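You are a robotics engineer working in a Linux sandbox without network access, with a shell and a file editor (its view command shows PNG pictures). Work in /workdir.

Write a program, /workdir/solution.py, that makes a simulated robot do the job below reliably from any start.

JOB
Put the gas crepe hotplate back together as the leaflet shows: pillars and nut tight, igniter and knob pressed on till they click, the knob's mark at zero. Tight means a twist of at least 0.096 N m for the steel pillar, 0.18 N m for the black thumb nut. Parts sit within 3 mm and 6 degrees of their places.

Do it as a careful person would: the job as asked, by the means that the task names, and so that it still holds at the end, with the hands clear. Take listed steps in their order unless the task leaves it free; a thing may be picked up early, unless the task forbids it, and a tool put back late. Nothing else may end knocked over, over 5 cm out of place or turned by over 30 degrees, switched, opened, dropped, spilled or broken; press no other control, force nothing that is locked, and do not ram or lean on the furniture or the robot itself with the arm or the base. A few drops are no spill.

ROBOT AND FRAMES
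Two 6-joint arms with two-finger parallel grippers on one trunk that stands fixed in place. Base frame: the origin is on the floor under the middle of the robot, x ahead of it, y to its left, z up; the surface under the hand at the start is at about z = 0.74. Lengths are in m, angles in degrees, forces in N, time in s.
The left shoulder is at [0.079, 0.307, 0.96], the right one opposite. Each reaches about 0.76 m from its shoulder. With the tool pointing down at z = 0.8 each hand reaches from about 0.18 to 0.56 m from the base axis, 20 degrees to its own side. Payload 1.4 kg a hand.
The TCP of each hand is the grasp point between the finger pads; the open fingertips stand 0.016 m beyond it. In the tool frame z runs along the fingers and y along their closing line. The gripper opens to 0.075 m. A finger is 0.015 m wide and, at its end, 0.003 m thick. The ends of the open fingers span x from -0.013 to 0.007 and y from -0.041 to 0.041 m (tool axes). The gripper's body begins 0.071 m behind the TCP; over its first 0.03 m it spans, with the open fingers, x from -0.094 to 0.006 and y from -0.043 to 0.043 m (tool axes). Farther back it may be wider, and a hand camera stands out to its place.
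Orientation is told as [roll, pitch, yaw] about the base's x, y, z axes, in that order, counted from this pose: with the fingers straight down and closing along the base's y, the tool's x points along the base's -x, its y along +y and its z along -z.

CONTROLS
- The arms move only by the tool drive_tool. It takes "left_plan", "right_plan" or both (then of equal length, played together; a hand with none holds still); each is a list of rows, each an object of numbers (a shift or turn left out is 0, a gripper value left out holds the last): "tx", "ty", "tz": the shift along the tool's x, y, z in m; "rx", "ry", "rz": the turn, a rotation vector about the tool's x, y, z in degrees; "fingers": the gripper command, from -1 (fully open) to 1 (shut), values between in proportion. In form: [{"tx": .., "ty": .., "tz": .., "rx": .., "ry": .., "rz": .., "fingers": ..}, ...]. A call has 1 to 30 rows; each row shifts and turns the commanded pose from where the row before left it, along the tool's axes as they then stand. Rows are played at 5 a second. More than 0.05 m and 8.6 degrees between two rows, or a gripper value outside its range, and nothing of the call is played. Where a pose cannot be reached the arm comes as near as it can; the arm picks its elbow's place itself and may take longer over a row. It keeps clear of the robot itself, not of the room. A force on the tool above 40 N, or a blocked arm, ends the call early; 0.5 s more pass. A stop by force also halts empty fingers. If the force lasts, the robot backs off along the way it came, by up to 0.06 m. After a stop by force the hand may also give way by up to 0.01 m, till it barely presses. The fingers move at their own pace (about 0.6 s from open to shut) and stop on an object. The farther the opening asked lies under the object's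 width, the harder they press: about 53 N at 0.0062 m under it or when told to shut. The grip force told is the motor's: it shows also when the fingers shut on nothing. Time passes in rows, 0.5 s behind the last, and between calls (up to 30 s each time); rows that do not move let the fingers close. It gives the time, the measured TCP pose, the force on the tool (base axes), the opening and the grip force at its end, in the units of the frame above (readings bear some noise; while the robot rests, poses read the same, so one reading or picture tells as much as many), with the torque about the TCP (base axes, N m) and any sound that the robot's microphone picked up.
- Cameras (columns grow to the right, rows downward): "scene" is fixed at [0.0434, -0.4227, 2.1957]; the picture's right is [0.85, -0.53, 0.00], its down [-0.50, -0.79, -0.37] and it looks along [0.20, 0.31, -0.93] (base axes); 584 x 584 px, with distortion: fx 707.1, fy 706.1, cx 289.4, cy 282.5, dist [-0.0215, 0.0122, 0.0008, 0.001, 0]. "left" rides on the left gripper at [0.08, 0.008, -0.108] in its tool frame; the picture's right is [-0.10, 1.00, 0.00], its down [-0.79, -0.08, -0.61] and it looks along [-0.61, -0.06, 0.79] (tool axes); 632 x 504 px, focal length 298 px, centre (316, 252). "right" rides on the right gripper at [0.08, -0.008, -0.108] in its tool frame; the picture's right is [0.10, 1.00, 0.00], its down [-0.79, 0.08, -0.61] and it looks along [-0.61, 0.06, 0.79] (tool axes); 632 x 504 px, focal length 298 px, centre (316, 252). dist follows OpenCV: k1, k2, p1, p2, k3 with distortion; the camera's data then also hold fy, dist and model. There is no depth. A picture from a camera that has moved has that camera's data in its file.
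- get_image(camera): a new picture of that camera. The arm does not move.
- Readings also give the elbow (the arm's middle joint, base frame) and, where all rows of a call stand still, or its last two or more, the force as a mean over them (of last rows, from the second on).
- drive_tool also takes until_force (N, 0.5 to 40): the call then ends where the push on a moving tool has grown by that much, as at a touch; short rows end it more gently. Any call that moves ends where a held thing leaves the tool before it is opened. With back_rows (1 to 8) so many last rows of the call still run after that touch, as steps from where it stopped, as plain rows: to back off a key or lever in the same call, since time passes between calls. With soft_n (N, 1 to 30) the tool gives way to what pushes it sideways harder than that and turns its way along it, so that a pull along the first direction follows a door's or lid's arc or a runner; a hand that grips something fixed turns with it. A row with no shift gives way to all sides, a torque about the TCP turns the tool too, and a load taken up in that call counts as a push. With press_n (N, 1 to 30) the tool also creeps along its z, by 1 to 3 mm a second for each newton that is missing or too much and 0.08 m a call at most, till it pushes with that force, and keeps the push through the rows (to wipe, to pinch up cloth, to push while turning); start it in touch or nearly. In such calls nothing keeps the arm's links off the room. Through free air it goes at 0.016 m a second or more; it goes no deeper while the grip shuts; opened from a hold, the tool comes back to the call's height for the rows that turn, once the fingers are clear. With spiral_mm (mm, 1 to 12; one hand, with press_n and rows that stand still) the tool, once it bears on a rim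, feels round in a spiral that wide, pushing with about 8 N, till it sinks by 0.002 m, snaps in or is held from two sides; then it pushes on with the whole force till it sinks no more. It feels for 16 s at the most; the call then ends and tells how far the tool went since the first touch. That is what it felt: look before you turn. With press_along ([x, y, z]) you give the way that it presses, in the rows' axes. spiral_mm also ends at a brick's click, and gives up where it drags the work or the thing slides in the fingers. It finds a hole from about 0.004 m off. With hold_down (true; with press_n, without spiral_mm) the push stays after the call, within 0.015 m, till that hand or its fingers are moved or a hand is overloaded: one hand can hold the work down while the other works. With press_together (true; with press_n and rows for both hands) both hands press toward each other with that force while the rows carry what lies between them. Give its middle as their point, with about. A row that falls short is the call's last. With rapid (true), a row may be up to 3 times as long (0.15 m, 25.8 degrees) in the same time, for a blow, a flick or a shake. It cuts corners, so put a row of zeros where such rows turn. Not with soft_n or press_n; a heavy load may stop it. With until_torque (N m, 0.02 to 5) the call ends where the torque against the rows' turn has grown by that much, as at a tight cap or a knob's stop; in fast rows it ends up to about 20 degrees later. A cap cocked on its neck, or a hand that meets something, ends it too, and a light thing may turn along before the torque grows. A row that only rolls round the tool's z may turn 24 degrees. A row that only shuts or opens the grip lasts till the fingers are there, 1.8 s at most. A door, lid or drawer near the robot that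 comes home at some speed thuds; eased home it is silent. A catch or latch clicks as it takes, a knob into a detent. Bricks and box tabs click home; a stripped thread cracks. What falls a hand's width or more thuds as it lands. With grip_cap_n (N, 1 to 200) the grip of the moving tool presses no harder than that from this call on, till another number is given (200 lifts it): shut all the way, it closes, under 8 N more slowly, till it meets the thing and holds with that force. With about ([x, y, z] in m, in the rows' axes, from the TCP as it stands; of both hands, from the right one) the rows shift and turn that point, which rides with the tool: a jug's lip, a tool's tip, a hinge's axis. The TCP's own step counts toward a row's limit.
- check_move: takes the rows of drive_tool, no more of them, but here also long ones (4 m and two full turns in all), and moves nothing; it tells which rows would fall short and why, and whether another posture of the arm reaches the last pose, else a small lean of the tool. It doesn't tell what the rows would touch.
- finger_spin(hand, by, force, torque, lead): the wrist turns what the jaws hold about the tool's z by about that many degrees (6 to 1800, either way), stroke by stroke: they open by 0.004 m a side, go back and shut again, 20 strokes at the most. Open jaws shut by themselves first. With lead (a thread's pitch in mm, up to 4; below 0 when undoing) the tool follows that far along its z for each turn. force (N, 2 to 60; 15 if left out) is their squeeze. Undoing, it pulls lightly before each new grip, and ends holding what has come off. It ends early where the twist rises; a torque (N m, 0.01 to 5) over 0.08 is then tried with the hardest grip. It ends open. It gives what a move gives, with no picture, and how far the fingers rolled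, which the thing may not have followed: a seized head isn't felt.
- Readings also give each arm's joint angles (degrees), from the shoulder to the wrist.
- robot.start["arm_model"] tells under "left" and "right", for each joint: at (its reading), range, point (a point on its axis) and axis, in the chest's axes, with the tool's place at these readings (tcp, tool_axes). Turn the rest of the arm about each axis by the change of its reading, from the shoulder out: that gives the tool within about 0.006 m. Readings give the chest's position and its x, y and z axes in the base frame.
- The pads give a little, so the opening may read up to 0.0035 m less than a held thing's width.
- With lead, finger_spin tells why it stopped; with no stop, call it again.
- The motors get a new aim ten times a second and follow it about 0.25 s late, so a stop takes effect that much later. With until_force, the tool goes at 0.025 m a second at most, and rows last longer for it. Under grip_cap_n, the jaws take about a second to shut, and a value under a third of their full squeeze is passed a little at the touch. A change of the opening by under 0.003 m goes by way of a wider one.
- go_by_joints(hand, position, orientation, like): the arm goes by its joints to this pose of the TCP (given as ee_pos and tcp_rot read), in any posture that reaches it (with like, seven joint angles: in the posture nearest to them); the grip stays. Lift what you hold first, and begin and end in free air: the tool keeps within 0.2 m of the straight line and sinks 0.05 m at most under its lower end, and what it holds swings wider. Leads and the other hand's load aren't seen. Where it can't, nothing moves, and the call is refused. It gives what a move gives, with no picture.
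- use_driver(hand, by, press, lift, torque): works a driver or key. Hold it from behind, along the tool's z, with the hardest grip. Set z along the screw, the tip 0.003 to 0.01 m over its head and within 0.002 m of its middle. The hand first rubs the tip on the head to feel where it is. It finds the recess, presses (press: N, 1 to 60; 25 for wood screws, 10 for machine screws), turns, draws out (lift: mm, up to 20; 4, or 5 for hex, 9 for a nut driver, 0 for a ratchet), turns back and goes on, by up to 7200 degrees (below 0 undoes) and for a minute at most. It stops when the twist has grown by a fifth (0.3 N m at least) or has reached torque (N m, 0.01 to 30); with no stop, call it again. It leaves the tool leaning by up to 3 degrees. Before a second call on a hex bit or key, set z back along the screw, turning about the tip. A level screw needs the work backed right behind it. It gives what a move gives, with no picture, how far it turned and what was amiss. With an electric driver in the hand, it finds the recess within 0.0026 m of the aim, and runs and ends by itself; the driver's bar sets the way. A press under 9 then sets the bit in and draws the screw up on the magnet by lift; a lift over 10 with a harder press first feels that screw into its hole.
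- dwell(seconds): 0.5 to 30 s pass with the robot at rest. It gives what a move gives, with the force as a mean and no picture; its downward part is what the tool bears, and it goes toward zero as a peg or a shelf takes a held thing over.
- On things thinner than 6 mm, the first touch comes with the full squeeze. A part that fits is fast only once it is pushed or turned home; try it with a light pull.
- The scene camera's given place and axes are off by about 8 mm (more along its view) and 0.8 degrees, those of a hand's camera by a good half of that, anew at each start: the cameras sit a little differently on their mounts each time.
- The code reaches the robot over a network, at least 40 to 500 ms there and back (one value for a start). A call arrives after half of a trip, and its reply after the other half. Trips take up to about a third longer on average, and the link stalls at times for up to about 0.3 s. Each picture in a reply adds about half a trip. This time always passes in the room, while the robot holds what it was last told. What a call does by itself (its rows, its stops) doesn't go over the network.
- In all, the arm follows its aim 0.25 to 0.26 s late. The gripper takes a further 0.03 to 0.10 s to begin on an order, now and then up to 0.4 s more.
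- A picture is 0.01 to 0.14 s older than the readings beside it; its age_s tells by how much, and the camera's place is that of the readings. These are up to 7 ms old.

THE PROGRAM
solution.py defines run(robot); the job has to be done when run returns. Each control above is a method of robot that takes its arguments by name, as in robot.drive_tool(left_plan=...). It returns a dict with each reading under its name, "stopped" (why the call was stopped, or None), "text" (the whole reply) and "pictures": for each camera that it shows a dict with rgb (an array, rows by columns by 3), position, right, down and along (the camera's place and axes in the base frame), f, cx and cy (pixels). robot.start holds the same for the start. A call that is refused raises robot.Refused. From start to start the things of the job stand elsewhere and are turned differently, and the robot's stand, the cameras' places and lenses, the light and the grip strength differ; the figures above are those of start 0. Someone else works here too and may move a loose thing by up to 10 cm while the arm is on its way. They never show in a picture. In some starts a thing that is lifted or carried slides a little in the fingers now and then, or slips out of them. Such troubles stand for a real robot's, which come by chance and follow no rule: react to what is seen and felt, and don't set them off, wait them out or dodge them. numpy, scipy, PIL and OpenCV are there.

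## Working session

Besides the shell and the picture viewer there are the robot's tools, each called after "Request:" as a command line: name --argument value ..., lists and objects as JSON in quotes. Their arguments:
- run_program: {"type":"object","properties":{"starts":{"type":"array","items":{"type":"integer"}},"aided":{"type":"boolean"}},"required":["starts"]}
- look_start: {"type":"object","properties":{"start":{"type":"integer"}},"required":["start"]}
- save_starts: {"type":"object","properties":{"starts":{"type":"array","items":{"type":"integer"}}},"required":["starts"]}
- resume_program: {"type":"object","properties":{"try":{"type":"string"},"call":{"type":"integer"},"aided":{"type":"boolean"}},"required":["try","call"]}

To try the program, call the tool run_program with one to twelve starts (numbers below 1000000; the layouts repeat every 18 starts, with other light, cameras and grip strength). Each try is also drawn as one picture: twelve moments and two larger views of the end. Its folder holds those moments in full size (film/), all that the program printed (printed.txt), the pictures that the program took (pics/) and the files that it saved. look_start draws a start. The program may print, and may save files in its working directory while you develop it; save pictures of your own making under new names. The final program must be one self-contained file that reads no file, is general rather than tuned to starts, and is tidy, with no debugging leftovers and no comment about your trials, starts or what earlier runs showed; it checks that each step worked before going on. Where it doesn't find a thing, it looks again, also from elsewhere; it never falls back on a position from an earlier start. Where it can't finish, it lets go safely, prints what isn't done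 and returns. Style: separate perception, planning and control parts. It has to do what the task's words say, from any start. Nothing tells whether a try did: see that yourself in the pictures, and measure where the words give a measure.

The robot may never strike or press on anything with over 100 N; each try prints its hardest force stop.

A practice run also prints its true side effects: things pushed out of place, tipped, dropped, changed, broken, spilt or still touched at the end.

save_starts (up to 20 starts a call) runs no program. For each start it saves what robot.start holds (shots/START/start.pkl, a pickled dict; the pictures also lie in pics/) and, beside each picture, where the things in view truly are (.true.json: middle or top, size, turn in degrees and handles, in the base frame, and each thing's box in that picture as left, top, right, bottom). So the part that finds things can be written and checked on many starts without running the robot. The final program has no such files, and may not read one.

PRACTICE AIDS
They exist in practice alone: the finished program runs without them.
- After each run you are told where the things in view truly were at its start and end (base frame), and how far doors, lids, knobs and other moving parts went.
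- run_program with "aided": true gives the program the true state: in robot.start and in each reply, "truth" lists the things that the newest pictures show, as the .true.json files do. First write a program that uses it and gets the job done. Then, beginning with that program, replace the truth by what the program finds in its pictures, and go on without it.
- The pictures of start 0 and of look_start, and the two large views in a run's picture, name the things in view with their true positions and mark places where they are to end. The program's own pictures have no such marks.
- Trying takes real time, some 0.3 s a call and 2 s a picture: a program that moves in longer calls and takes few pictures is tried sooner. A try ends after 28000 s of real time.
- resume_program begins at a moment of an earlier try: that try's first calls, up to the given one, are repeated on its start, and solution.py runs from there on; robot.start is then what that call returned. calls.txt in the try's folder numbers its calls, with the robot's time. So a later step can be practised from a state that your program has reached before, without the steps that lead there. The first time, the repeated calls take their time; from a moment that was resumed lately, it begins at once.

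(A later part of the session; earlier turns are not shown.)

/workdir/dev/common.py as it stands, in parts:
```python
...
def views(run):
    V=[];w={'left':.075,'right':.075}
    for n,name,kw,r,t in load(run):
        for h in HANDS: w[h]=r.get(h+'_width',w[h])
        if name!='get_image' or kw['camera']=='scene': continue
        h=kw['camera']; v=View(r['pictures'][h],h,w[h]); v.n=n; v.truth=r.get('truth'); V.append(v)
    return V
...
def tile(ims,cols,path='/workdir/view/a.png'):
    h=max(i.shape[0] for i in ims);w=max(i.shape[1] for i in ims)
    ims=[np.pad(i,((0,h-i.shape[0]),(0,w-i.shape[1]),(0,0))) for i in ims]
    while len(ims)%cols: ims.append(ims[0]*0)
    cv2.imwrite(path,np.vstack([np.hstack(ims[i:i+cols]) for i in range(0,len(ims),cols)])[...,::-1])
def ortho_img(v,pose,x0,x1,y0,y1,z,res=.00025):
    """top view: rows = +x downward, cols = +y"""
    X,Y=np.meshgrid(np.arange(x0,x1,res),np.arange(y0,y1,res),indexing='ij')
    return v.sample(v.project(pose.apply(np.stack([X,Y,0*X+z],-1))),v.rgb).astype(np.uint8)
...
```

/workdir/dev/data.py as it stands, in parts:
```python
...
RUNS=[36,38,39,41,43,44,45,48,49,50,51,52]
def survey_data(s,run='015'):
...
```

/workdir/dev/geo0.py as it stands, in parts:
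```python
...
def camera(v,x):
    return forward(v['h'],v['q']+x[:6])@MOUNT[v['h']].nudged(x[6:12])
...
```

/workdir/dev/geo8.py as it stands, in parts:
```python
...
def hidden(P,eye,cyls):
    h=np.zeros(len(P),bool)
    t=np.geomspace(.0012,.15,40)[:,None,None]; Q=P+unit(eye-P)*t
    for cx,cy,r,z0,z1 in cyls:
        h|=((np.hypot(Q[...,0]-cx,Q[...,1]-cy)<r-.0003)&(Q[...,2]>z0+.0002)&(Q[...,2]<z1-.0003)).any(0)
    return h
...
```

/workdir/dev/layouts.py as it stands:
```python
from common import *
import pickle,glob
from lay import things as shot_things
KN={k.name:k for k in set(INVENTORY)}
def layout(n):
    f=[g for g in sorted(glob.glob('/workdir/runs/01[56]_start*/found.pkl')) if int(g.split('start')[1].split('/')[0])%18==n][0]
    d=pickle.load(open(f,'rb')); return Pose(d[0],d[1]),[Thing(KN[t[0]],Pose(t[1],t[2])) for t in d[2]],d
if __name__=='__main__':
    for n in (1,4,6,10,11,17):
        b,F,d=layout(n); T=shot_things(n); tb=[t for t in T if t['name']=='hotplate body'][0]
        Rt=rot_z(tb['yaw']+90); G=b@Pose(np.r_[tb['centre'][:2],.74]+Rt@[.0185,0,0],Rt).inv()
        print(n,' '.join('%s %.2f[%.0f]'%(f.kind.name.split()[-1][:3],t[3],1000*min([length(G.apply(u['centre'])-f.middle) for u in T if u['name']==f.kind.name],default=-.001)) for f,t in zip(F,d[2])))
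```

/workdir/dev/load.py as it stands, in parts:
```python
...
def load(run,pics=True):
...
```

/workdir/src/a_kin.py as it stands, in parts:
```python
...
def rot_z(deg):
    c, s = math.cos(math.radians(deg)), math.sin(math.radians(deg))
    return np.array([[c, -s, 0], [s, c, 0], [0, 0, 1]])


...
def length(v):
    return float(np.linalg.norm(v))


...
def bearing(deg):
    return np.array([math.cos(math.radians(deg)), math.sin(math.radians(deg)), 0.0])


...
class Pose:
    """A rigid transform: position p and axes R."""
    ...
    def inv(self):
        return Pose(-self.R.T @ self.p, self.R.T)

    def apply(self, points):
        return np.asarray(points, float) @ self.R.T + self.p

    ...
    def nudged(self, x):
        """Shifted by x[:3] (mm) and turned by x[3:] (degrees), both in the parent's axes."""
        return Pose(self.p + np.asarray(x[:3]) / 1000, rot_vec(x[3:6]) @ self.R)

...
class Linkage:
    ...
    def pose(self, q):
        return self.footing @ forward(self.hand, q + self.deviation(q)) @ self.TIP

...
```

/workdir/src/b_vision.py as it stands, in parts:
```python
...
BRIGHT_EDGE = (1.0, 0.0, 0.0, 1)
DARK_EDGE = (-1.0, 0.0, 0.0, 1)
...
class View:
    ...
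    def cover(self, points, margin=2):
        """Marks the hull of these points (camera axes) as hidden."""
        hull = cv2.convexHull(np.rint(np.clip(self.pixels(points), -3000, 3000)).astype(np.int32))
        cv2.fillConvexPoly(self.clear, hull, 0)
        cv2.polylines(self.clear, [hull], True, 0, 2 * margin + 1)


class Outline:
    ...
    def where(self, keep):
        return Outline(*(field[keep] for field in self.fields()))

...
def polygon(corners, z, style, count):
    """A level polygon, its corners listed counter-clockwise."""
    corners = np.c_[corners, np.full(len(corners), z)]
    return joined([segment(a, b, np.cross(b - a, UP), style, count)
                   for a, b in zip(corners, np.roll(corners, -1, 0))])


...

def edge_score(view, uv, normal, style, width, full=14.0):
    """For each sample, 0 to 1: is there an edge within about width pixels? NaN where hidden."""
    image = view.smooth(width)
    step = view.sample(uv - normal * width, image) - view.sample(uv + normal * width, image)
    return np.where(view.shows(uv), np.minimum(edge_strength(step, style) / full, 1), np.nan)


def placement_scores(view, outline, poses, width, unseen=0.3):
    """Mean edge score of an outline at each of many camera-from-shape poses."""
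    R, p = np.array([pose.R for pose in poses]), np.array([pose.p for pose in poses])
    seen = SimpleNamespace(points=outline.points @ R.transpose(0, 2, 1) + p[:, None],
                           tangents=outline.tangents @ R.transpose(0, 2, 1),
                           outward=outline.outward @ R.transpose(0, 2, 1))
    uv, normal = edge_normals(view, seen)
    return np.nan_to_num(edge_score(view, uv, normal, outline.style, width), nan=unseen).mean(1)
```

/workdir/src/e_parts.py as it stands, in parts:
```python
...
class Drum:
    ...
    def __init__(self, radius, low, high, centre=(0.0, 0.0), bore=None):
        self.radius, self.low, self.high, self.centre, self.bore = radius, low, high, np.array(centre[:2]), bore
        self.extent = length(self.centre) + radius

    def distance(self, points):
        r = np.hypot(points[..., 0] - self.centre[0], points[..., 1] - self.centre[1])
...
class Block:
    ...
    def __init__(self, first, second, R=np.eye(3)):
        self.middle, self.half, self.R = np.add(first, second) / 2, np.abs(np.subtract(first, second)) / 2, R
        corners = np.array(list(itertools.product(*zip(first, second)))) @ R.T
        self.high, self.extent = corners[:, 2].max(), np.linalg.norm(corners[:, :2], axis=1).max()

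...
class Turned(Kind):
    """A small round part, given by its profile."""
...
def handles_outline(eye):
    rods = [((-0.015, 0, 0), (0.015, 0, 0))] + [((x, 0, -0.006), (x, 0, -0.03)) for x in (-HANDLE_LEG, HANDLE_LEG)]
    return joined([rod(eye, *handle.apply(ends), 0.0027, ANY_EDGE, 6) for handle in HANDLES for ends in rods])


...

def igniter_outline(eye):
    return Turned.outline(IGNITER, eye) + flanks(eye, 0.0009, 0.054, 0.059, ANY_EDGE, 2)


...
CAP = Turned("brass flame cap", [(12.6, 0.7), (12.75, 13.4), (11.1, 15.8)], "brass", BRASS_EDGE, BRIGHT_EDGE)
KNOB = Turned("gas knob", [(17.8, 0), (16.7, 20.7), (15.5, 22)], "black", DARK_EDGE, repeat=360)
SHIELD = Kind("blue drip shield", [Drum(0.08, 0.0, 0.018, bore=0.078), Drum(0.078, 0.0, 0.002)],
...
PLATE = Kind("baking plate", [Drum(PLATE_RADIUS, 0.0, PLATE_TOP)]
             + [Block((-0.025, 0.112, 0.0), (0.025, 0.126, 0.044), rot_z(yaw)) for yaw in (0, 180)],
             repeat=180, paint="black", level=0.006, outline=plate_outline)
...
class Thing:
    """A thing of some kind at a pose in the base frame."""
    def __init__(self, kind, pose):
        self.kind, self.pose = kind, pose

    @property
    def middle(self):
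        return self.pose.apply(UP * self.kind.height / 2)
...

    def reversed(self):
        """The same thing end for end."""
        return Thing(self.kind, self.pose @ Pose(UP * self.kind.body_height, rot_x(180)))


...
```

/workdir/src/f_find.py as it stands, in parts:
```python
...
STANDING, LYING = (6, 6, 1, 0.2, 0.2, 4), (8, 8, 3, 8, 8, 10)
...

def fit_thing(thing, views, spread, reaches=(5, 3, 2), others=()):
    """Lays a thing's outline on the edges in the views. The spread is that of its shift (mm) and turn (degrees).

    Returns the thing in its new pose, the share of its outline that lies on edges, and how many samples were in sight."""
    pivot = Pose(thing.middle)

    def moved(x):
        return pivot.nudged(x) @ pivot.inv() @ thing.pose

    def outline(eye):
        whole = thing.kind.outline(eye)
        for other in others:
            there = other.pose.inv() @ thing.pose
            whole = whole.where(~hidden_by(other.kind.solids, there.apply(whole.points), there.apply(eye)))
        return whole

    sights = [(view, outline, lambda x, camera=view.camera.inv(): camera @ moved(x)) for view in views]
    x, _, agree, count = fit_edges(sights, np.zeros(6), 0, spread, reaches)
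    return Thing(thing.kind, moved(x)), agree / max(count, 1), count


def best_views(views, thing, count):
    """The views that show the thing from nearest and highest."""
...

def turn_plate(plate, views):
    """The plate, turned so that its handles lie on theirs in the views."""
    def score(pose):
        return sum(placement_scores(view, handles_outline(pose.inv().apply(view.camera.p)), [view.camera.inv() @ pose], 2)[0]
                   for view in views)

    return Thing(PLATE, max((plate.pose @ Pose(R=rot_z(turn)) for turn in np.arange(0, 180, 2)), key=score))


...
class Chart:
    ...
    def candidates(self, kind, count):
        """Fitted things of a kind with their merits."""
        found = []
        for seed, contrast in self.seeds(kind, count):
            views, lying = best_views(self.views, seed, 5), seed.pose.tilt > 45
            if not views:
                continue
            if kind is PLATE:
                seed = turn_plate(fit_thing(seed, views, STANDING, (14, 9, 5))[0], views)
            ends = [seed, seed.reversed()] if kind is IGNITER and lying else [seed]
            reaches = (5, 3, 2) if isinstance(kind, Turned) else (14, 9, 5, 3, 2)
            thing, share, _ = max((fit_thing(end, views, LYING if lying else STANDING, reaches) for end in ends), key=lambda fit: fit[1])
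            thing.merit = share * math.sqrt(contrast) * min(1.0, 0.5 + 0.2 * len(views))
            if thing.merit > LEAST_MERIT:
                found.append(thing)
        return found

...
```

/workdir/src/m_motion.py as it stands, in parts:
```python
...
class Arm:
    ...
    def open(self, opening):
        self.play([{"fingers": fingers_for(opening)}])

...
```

```bash
cd /workdir; cat dev/exlib.py dev/exA.py dev/exB.py dev/data.py dev/load.py dev/lay.py; ls runs | head -80; ls start0/pics
```

```text
np.set_printoptions(precision=2,suppress=True,linewidth=170)
def look_pose(h,pt,dist,lean,dyaw,zmin=.88,ang=20):
    az=heading(pt-arm_base(h)); R=tool_axes(az+dyaw,lean)
    d=R@[-math.sin(math.radians(ang)),0,math.cos(math.radians(ang))]
    p=pt-d*dist-R@[.08,0,-.108]
    if p[2]<zmin: p=p-d*(zmin-p[2])/-d[2]
    P=Pose(p,R); q=inverse(h,P)
    return P if joint_margin(q)>4 else None
def calibrate(robot,hands=HANDS):
    C=Calibration(); A={h:Arm(robot,h,C) for h in HANDS}
    T=robot.start['truth']; b=np.array([t['centre'] for t in T if t['name']=='hotplate body'][0])+[.02,0,-.01]
    first=True
    for h in hands:
        a=A[h]; s=SIDE[h]; V=[]; home=a.pose
        for dist,lean,dyaw,off in ((.3,10,0,-.03),(.26,15,40,-.03),(.26,15,-40,-.03),(.24,35,0,-.02),(.22,5,-s*60,-.03),(.22,35,s*35,0),(.26,35,-s*30,-.03),(.3,30,s*15,-.03)):
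            P=look_pose(h,b+[off,0,0],dist,lean,dyaw)
            if P is None or len(V)>=5: continue
            a.move(P); a.play([{}]); V.append(a.picture())
        C.learn_mount(V)
        if first: C.put_body(Pose(find_red_box(V[0],C.table)+[.145,0,0]),15,6); first=False
        for v in V:
            C.place_view(v); ok=C.sight_body(v); C.solve(True)
            if not ok: print('no fit')
        print(h,len(V),C.arm_state(h),C.body.p*1000,C.body.yaw)
        if h!=hands[-1]: a.move(Pose([.28,s*.36,.96],tool_axes(0)))
    return C,A
def show(a,tag=''):
    r=a.reply; P=a.calibration.body.inv()@a.pose
    print(getattr(a.robot,'n',0),tag,'p',P.p*1000,'yaw %.1f tilt %.1f'%(wrap(P.yaw-180),180-P.tilt),'F',a.force,'M',r[a.hand+'_moment'],'w %.1f g %.1f'%(a.opening*1000,r[a.hand+'_gripper_force']),r['stopped'],
          {k:v for k,v in r.items() if not k.startswith(('left','right','chest','pictures','text','truth','time_s','stopped'))})
def truth_of(robot,C,name,near=None,T=None):
    T=T or robot.start['truth']; T0=robot.start['truth']
    L=[t for t in T if t['name']==name]
    return L[0] if near is None else min(L,key=lambda t:length(np.array(t['centre'][:2])-near[:2]))
def restore(path,hands=('left',),count=5):
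    """calibration from the first pictures of an earlier log"""
    V={h:[] for h in HANDS}
    with open(path,'rb') as f:
        while True:
            try: n,name,kw,r,t=pickle.load(f)
            except Exception: break
            if name=='get_image':
                h=kw['camera']; p=r['pictures'][h]; p['rgb']=cv2.imdecode(p['rgb'],1); V[h].append(View(p,h,.075))
    C=Calibration(); first=True
    for h in hands:
        C.learn_mount(V[h][:count])
        if first: C.put_body(Pose(find_red_box(V[h][0],C.table)+[.145,0,0]),15,6); first=False
        for v in V[h][:count]: C.place_view(v); C.sight_body(v); C.solve(True)
    return C
def near(a,name,p=None):
    p=a.pose.p if p is None else p
    t=min([t for t in a.reply['truth'] if name in t['name']],key=lambda t:length(np.array(t['centre'])-p),default=None)
    return t and (t['centre'],t['tilt'],t['yaw'])
def run(robot):
    print(os.getcwd(), os.path.exists('/workdir/runs/005_start0/log.pkl'), os.cpu_count())
    robot=Rec(robot)
    C,A=calibrate(robot,('left',)); a=A['left']
    t=truth_of(robot,C,'steel pillar',np.array([.257,.546]))
    p=np.array(t['centre']); p[2]=C.table+.056
    R=tool_axes(heading(p-arm_base('left')))
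    G=Pose(p,R)
    a.move(G.raised(.12),opening=.045); a.move(G.raised(.05)); print('miss',G.raised(.05).minus(a.pose))
    for k in range(4): a.move(G.raised(.05)); print('miss',G.raised(.05).minus(a.pose))
    v=a.picture(); 
    a.move(*a.line(G))
    for k in range(3): print('miss',G.minus(a.pose)); a.move(G)
    a.picture()
    a.set_fingers(0,grip_cap_n=25); show(a,'grip')
    a.picture()
    a.move(*a.line(G.raised(.1))); a.picture()
    S=C.body.apply(bearing(120)*STUD_CIRCLE+UP*.04)
    R=tool_axes(heading(S-arm_base('left')))
    G=Pose(S+UP*.056,R)
    a.move(G.raised(.07)); a.move(*a.line(G.raised(.02))); a.settle(G.raised(.02)); show(a,'above')
    v=a.picture(); print(C.sight_body(v)); C.solve(True)
    S=C.body.apply(bearing(120)*STUD_CIRCLE+UP*.04); G=Pose(S+UP*.056,R)
    a.settle(G.raised(.014)); show(a,'above'); a.picture()
    a.play([{}]*6,press_n=3); show(a,'pressed'); a.picture()
    a.play([{}]*3,press_n=6,spiral_mm=3); show(a,'spiral'); print(a.reply['text'][:300]); a.picture()
    for k in range(4):
        a.absorb(robot.finger_spin(hand='left',by=720,force=15,torque=.12,lead=1.0)); show(a,'spin'); print(a.reply['text'][:400]); a.picture()
        if a.reply['stopped']: break
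    a.set_fingers(.04); a.move(*a.line(a.pose.raised(.06))); a.picture()
def run(robot):
    C=restore('/workdir/runs/006_start0/log.pkl')
    robot=Rec(robot); a=Arm(robot,'left',C)
    def tell(tag,name):
        r=a.reply
        print(robot.n,tag,near(a,name),'p',a.pose.minus(G),'F',a.force,r['left_moment'],'w%.1f g%.0f'%(a.opening*1000,r['left_gripper_force']),r['stopped'] or '',r.get('heard',''))
    a.move(Pose([.45,.47,.9],tool_axes(0,20)),opening=.024); a.picture(); a.play([{}])
    for x,depth,slant,lean in ((.021,.031,11,25),(.021,.031,4,25),(-.022,.031,11,5),(.021,.031,11,45)):
        c,_,yaw=near(a,'plate')
        PL=Pose([c[0]+.002,c[1]+.0045,C.table],rot_z(yaw+89.3))
        Hd=PL@Pose([0,.1216,.0415],rot_x(-11)); R=tool_axes(0,lean); tip=np.array([x,0,-depth])
        G=Hd@Pose([0,0,-.015],rot_x(11-slant))@Pose(tip+[0,0,.015]-R@[-.002,0,.0165],R)
        print('---',x,depth,slant,lean)
        a.settle(G.shifted(-G.R[:,2]*.05)); a.settle(G); a.picture()
        a.set_fingers(0,grip_cap_n=200); tell('grip','plate'); a.picture()
        com=a.pose.inv().apply(PL.p)
        for w in (3.5,7):
            a.load=(UP*w,com); a.move(G.raised(.001*w),shift=.003,turn=.7,rest=1); tell('take','plate')
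        for z in (.02,.05,.02,.05):
            a.move(G.raised(z),shift=.005,rest=1); tell('lift','plate')
        a.picture()
        a.move(G.raised(.003),shift=.005); a.load=None; a.move(G,shift=.003,turn=.7); tell('down','plate'); a.set_fingers(.024); a.move(G.shifted(-G.R[:,2]*.06))
from common import *
import pickle,os
from lay import things as shot_things
RUNS=[36,38,39,41,43,44,45,48,49,50,51,52]
def survey_data(s,run='015'):
    name=f'{run}_start{s}'; V=views(name); f=f'/workdir/runs/{name}/cams.pkl'
    if not os.path.exists(f):
        C=Calibration(); out={}
        for h in HANDS:
            W=[v for v in V if v.hand==h][:5]; C.learn_mount(W)
            if C.body_slot is None: C.put_body(find_body(W[:2],C.table),15,6)
            for v in W: ok=C.sight_body(C.place_view(v)); C.solve(True); out[v.n]=ok
        print(s,out.values())
        for v in V:
            C.place_view(v)
        pickle.dump(([(v.camera.p,v.camera.R,v.mount.p,v.mount.R) for v in V],C.body.p,C.body.R),open(f,'wb'))
    cams,bp,bR=pickle.load(open(f,'rb'))
    for v,(p,R,mp,mR) in zip(V,cams): v.camera=Pose(p,R); v.mount=Pose(mp,mR); cover_gripper(v,v.mount)
    T={(t['name'],tuple(np.round(t['centre'],2))):t for t in shot_things(s%18)}
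    TT=[]
    for t in list(T.values())+[t for v in V for t in (v.truth or [])]:
        if not any(u['name']==t['name'] and length(np.subtract(u['centre'],t['centre']))<.005 for u in TT): TT.append(t)
    return V,Pose(bp,bR),TT
if __name__=='__main__':
    ims=[]
    for s in RUNS:
        V,b,T=survey_data(s)
        X,Y=np.meshgrid(np.arange(-.33,.4,.002),np.arange(-.65,.62,.002),indexing='ij'); P=b.apply(np.stack([X,Y,0*X],-1))
        st=[]
        for v in V:
            uv=v.project(P); im=v.sample(uv,v.rgb); ok=v.shows(uv)&(length(v.camera.p-b.p)<2)&(np.linalg.norm(P-v.camera.p,axis=-1)<.55); im[~ok]=np.nan; st.append(im)
        st=np.array(st); w=np.array([np.linalg.norm(P-v.camera.p,axis=-1)/(v.camera.p[2]-b.p[2]) for v in V]); w[np.isnan(st[...,0])]=99
        m=np.nan_to_num(np.take_along_axis(st,w.argmin(0)[None,...,None],0)[0]).astype(np.uint8); ims.append(m)
    tile(ims,3)
import pickle,cv2,glob,numpy as np
def load(run,pics=True):
    p=sorted(glob.glob(f'/workdir/runs/{run}/log.pkl') or glob.glob(f'/workdir/runs/{run}*/log.pkl'))[0]; out=[]
    with open(p,'rb') as f:
        while True:
            try: n,name,kw,r,t=pickle.load(f)
            except Exception: break
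            if pics:
                for c in r['pictures'].values(): c['rgb']=cv2.imdecode(c['rgb'],1)
            out.append((n,name,kw,r,t))
    return out
import json,glob,numpy as np
def things(s):
    T={}
    for f in sorted(glob.glob(f'/workdir/shots/{s}/pics/*.true.json')):
        for t in json.load(open(f))['things']: T[(t['name'],tuple(t['centre']))]=t
    return list(T.values())
if __name__=='__main__':
  for s in range(18):
    T=things(s); o=[]
    for n,k in (('hotplate body','B'),('baking plate','PL'),('blue drip shield','SH'),('copper sleeve','SL'),('star burner','BU'),('black thumb nut','N'),('white igniter','I'),('steel pillar','P'),('brass flame cap','c')):
        L=[t for t in T if t['name']==n]
        o.append(k+' '+' '.join('(%d,%d%s%s)'%(t['centre'][0]*1000,t['centre'][1]*1000,',z%d'%(t['foot_top_z'][0]*1000) if t['foot_top_z'][0]>.7415 else '',',T%d'%t['tilt'] if t['tilt']>2 else '') for t in L))
    print(s,' '.join(o), [t['name'] for t in T if t['name'] not in ('hotplate body','baking plate','blue drip shield','copper sleeve','star burner','black thumb nut','white igniter','steel pillar','brass flame cap')])
002_start1
003_start0
004_start0
005_start0
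005_start7
006_start0
007_start0
008_start0
008_start1
008_start3
008_start5
009_start0
010_start0
011_start0
012_start0
013_start0
015_start36
015_start38
015_start39
015_start41
015_start43
015_start44
015_start45
015_start48
015_start49
015_start50
015_start51
015_start52
016_start55
016_start58
016_start60
016_start64
016_start65
016_start71
000_left.json
000_left.png
000_right.json
000_right.png
000_scene.json
000_scene.png
```

View /workdir/start0/pics/000_scene.png

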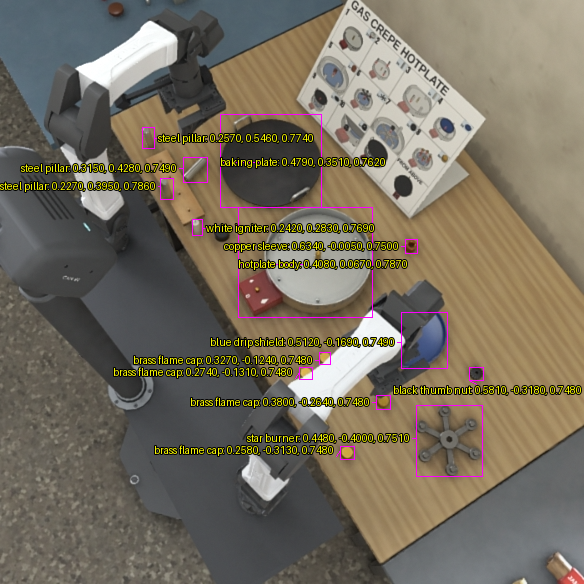

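```bash
cd /workdir; python3 - <<'EOF'
import json,glob
f=sorted(glob.glob('shots/1/pics/*scene.true.json'))[0]
d=json.load(open(f)); print([k for k in d]); 
for t in d['things'][:16]: print({k:v for k,v in t.items() if k!='box'})
EOF
ls runs/016_start55 runs/016_start55/pics | head -30; cat runs/016_start55/printed.txt | head; grep -rh "knob" shots/*/pics/*.true.json | head -3 | cut -c1-300
```

```text
['time_s', 'things']
{'name': 'hotplate body', 'centre': [0.425, 0.175, 0.787], 'size': [0.232, 0.32, 0.094], 'yaw': -90.0, 'tilt': 0, 'foot_top_z': [0.74, 0.834]}
{'name': 'blue drip shield', 'centre': [0.49, -0.07, 0.749], 'size': [0.16, 0.156, 0.018], 'yaw': -94.0, 'tilt': 0, 'foot_top_z': [0.74, 0.758]}
{'name': 'copper sleeve', 'centre': [0.684, -0.225, 0.75], 'size': [0.025, 0.024, 0.02], 'yaw': -142.0, 'tilt': 0, 'foot_top_z': [0.74, 0.76]}
{'name': 'star burner', 'centre': [0.386, -0.28, 0.751], 'size': [0.142, 0.126, 0.021], 'yaw': -160.0, 'tilt': 0, 'foot_top_z': [0.74, 0.761]}
{'name': 'brass flame cap', 'centre': [0.228, 0.061, 0.748], 'size': [0.026, 0.026, 0.017], 'yaw': 123.0, 'tilt': 0, 'foot_top_z': [0.74, 0.757]}
{'name': 'brass flame cap', 'centre': [0.357, 0.021, 0.748], 'size': [0.026, 0.026, 0.017], 'yaw': -142.0, 'tilt': 0, 'foot_top_z': [0.74, 0.757]}
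{'name': 'brass flame cap', 'centre': [0.335, -0.163, 0.748], 'size': [0.026, 0.026, 0.017], 'yaw': 95.0, 'tilt': 0, 'foot_top_z': [0.74, 0.757]}
{'name': 'brass flame cap', 'centre': [0.207, 0.005, 0.748], 'size': [0.026, 0.026, 0.017], 'yaw': -65.0, 'tilt': 0, 'foot_top_z': [0.74, 0.757]}
{'name': 'brass flame cap', 'centre': [0.336, -0.08, 0.748], 'size': [0.026, 0.026, 0.017], 'yaw': -179.0, 'tilt': 0, 'foot_top_z': [0.74, 0.757]}
{'name': 'brass flame cap', 'centre': [0.295, -0.027, 0.748], 'size': [0.026, 0.026, 0.017], 'yaw': 7.0, 'tilt': 0, 'foot_top_z': [0.74, 0.757]}
{'name': 'baking plate', 'centre': [0.486, 0.461, 0.762], 'size': [0.253, 0.24, 0.044], 'yaw': -90.0, 'tilt': 0, 'foot_top_z': [0.74, 0.784]}
{'name': 'steel pillar', 'centre': [0.289, 0.638, 0.774], 'size': [0.018, 0.018, 0.068], 'yaw': 165.0, 'tilt': 0, 'foot_top_z': [0.74, 0.808]}
{'name': 'steel pillar', 'centre': [0.217, 0.522, 0.774], 'size': [0.018, 0.018, 0.068], 'yaw': 101.0, 'tilt': 0, 'foot_top_z': [0.74, 0.808]}
{'name': 'steel pillar', 'centre': [0.257, 0.505, 0.786], 'size': [0.018, 0.018, 0.068], 'yaw': -70.0, 'tilt': 0, 'foot_top_z': [0.752, 0.82]}
{'name': 'white igniter', 'centre': [0.337, 0.483, 0.769], 'size': [0.016, 0.016, 0.059], 'yaw': 72.0, 'tilt': 0, 'foot_top_z': [0.74, 0.799]}
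{'name': 'black thumb nut', 'centre': [0.699, 0.031, 0.748], 'size': [0.028, 0.027, 0.016], 'yaw': 82.0, 'tilt': 0, 'foot_top_z': [0.74, 0.756]}
runs/016_start55:
calls.txt
film
film.png
found.pkl
log.pkl
pics
printed.txt
solution.py

runs/016_start55/pics:
000_left.json
000_left.png
000_right.json
000_right.png
000_scene.json
000_scene.png
004_left.json
004_left.png
006_left.json
006_left.png
009_left.json
009_left.png
012_left.json
012_left.png
014_left.json
014_left.png
017_left.json
017_left.png
019_left.json
18 66 0.29
{"time_s": 0.0, "things": [{"name": "hotplate body", "centre": [0.471, 0.081, 0.787], "size": [0.232, 0.32, 0.094], "yaw": -92.0, "tilt": 0, "foot_top_z": [0.74, 0.834], "box": [212, 134, 395, 353]}, {"name": "blue drip shield", "centre": [0.729, -0.154, 0.749], "size": [0.16, 0.156, 0.018], "yaw": 
{"time_s": 0.0, "things": [{"name": "hotplate body", "centre": [0.471, 0.081, 0.787], "size": [0.232, 0.32, 0.094], "yaw": -92.0, "tilt": 0, "foot_top_z": [0.74, 0.834], "box": [367, 145, 542, 326]}, {"name": "blue drip shield", "centre": [0.729, -0.154, 0.749], "size": [0.16, 0.156, 0.018], "yaw": 
{"time_s": 0.0, "things": [{"name": "hotplate body", "centre": [0.471, 0.081, 0.787], "size": [0.232, 0.32, 0.094], "yaw": -92.0, "tilt": 0, "foot_top_z": [0.74, 0.834], "box": [224, 250, 361, 310]}, {"name": "blue drip shield", "centre": [0.729, -0.154, 0.749], "size": [0.16, 0.156, 0.018], "yaw": 
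```

```bash
cd /workdir/dev; cat > k1.py <<'EOF'
from data import *
from layouts import layout
ims=[]
for s in RUNS:
    V,b,T=survey_data(s); _,F,_=layout(s%18)
    k=[t for t in F if t.kind is KNOB][0]
    v=best_views(V,k,1)[0]
    ims.append(ortho_img(v,Pose(k.pose.p),-.025,.025,-.025,.025,.022,res=.00025))
tile(ims,6)
EOF
OMP_NUM_THREADS=1 python3 k1.py
```

```text
(no output)
```

View /workdir/view/a.png

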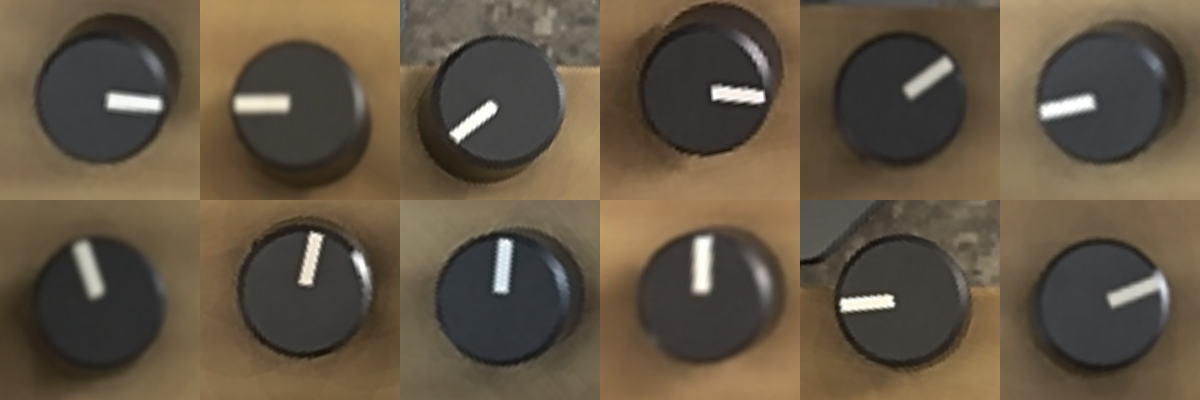

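```bash
cd /workdir; python3 - <<'EOF'
import re
def sub(f,a,b,n=1):
    s=open('src/'+f).read(); assert a in s,(f,a); open('src/'+f,'w').write(s.replace(a,b,n))
sub('e_parts.py','''def igniter_outline(eye):''','''def mark_outline(eye):
    return polygon([(0.0021, -0.002), (0.0159, -0.002), (0.0159, 0.002), (0.0021, 0.002)], 0.0223, BRIGHT_EDGE, 7).where(
        np.r_[0:7, 14:21, 24])


def knob_outline(eye):
    return Turned.outline(KNOB, eye) + mark_outline(eye)


def igniter_outline(eye):''')
sub('e_parts.py','"black", DARK_EDGE, repeat=360)','"black", DARK_EDGE, repeat=360, outline=knob_outline)')
sub('e_parts.py','''        self.extent = length(self.centre) + radius
''','''        self.extent = length(self.centre) + radius
        self.corners = np.array([bearing(a) * radius + [*self.centre, z] for a in range(0, 360, 15) for z in (low, high)])
''')
sub('e_parts.py','''        corners = np.array(list(itertools.product(*zip(first, second)))) @ R.T
        self.high, self.extent = corners[:, 2].max(), np.linalg.norm(corners[:, :2], axis=1).max()''','''        self.corners = np.array(list(itertools.product(*zip(first, second)))) @ R.T
        self.high, self.extent = self.corners[:, 2].max(), np.linalg.norm(self.corners[:, :2], axis=1).max()''')
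sub('e_parts.py','''        self.kind, self.pose = kind, pose

    @property
    def middle''','''        self.kind, self.pose, self.seat = kind, pose, None

    @property
    def middle''')
sub('e_parts.py','''    def reversed(self):''','''    def blot_out(self, view):
        """Marks the thing's place in a view as hidden."""
        for solid in self.kind.solids:
            corners = (view.camera.inv() @ self.pose).apply(solid.corners)
            if corners[:, 2].min() > 0.01:
                view.cover(corners, 3)

    def reversed(self):''')
sub('f_find.py','''def fit_thing(thing, views, spread, reaches=(5, 3, 2), others=()):
    """Lays a thing's outline on the edges in the views. The spread is that of its shift (mm) and turn (degrees).

    Returns the thing in its new pose, the share of its outline that lies on edges, and how many samples were in sight."""
    pivot = Pose(thing.middle)

    def moved(x):
        return pivot.nudged(x) @ pivot.inv() @ thing.pose
''','''def fit_thing(thing, views, spread, reaches=(5, 3, 2), others=(), pivot=None):
    """Lays a thing's outline on the edges in the views. The spread is that of its shift (mm) and turn (degrees)
    about its middle, or about a pivot and along the pivot's axes.

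    Returns the thing in its new pose, the share of its outline that lies on edges, and how many samples were in sight."""
    pivot = pivot or Pose(thing.middle)
    from_pivot = pivot.inv() @ thing.pose

    def moved(x):
        return pivot @ Pose().nudged(x) @ from_pivot
''')
sub('f_find.py','''def turn_plate(plate, views):
    """The plate, turned so that its handles lie on theirs in the views."""
    def score(pose):
        return sum(placement_scores(view, handles_outline(pose.inv().apply(view.camera.p)), [view.camera.inv() @ pose], 2)[0]
                   for view in views)

    return Thing(PLATE, max((plate.pose @ Pose(R=rot_z(turn)) for turn in np.arange(0, 180, 2)), key=score))
''','''def turn_thing(thing, views):
    """The plate or the knob, turned so that its handles or its mark lie on theirs in the views."""
    outline, step = (handles_outline, 2) if thing.kind is PLATE else (mark_outline, 6)

    def score(pose):
        return sum(placement_scores(view, outline(pose.inv().apply(view.camera.p)), [view.camera.inv() @ pose], 2, full=40)[0]
                   for view in views)

    return Thing(thing.kind, max((thing.pose @ Pose(R=rot_z(turn)) for turn in range(0, thing.kind.repeat, step)), key=score))
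''')
sub('f_find.py','''            if kind is PLATE:
                seed = turn_plate(fit_thing(seed, views, STANDING, (14, 9, 5))[0], views)
''','''            if kind in (PLATE, KNOB):
                seed = turn_thing(fit_thing(seed, views, STANDING, (14, 9, 5) if kind is PLATE else (5, 3))[0], views)
''')
sub('f_find.py','''            thing.merit = share''','''            if not lying:
                thing.pose = Pose([*thing.pose.p[:2], seed_height], rot_z(thing.pose.yaw))
            thing.merit = share''')
sub('f_find.py','''            views, lying = best_views(self.views, seed, 5), seed.pose.tilt > 45
''','''            views, lying, seed_height = best_views(self.views, seed, 5), seed.pose.tilt > 45, seed.pose.p[2]
''')
sub('b_vision.py','def placement_scores(view, outline, poses, width, unseen=0.3):','def placement_scores(view, outline, poses, width, unseen=0.3, full=14.0):')
sub('b_vision.py','outline.style, width), nan=unseen)','outline.style, width, full), nan=unseen)')
sub('b_vision.py','def edge_score(view, uv, normal, style, width, full=14.0):','def edge_score(view, uv, normal, style, width, full):')
sub('f_find.py','], 2, full=40)[0]','], 2, full=full)[0]')
sub('f_find.py','outline, step = (handles_outline, 2) if thing.kind is PLATE else (mark_outline, 6)','outline, step, full = (handles_outline, 2, 14) if thing.kind is PLATE else (mark_outline, 6, 100)')
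EOF
cd dev; cat > k2.py <<'EOF'
from data import *
from layouts import layout
ims=[]
for s in RUNS:
    V,b,T=survey_data(s); _,F,_=layout(s%18)
    k=[t for t in F if t.kind is KNOB][0]
    W=best_views(V,k,5); k=turn_thing(fit_thing(k,W,STANDING,(5,3))[0],W); k,sh,n=fit_thing(k,W,STANDING)
    print(s,'%.2f'%sh,' '.join('%.1f'%fit_thing(k,[v],STANDING)[0].pose.yaw for v in W))
    ims.append(ortho_img(W[0],k.pose,-.025,.025,-.025,.025,.022,res=.0005))
tile(ims,12)
EOF
OMP_NUM_THREADS=1 python3 k2.py
```

```text
36 0.58 86.7 87.3 86.7 86.5 86.0
38 0.56 -90.4 -90.3 -86.4 -88.6 -88.3
39 0.72 -49.1 -49.0 -50.7 -47.8 -52.3
41 0.69 86.5 86.1 86.4 85.0 84.4
43 0.74 125.6 126.0 127.0 124.5 129.3
44 0.70 -78.5 -78.9 -79.2 -79.2 -79.1
45 0.65 -162.2 -162.2 -160.6 -160.4 -159.2
48 0.56 166.1 167.8 168.8 166.8 165.4
49 0.85 174.8 175.5 173.0 175.3
50 0.89 177.8 176.6 177.8 178.2 178.4
51 0.50 -83.0 -83.0
52 0.73 111.5 110.5 110.3 111.7 112.9
```

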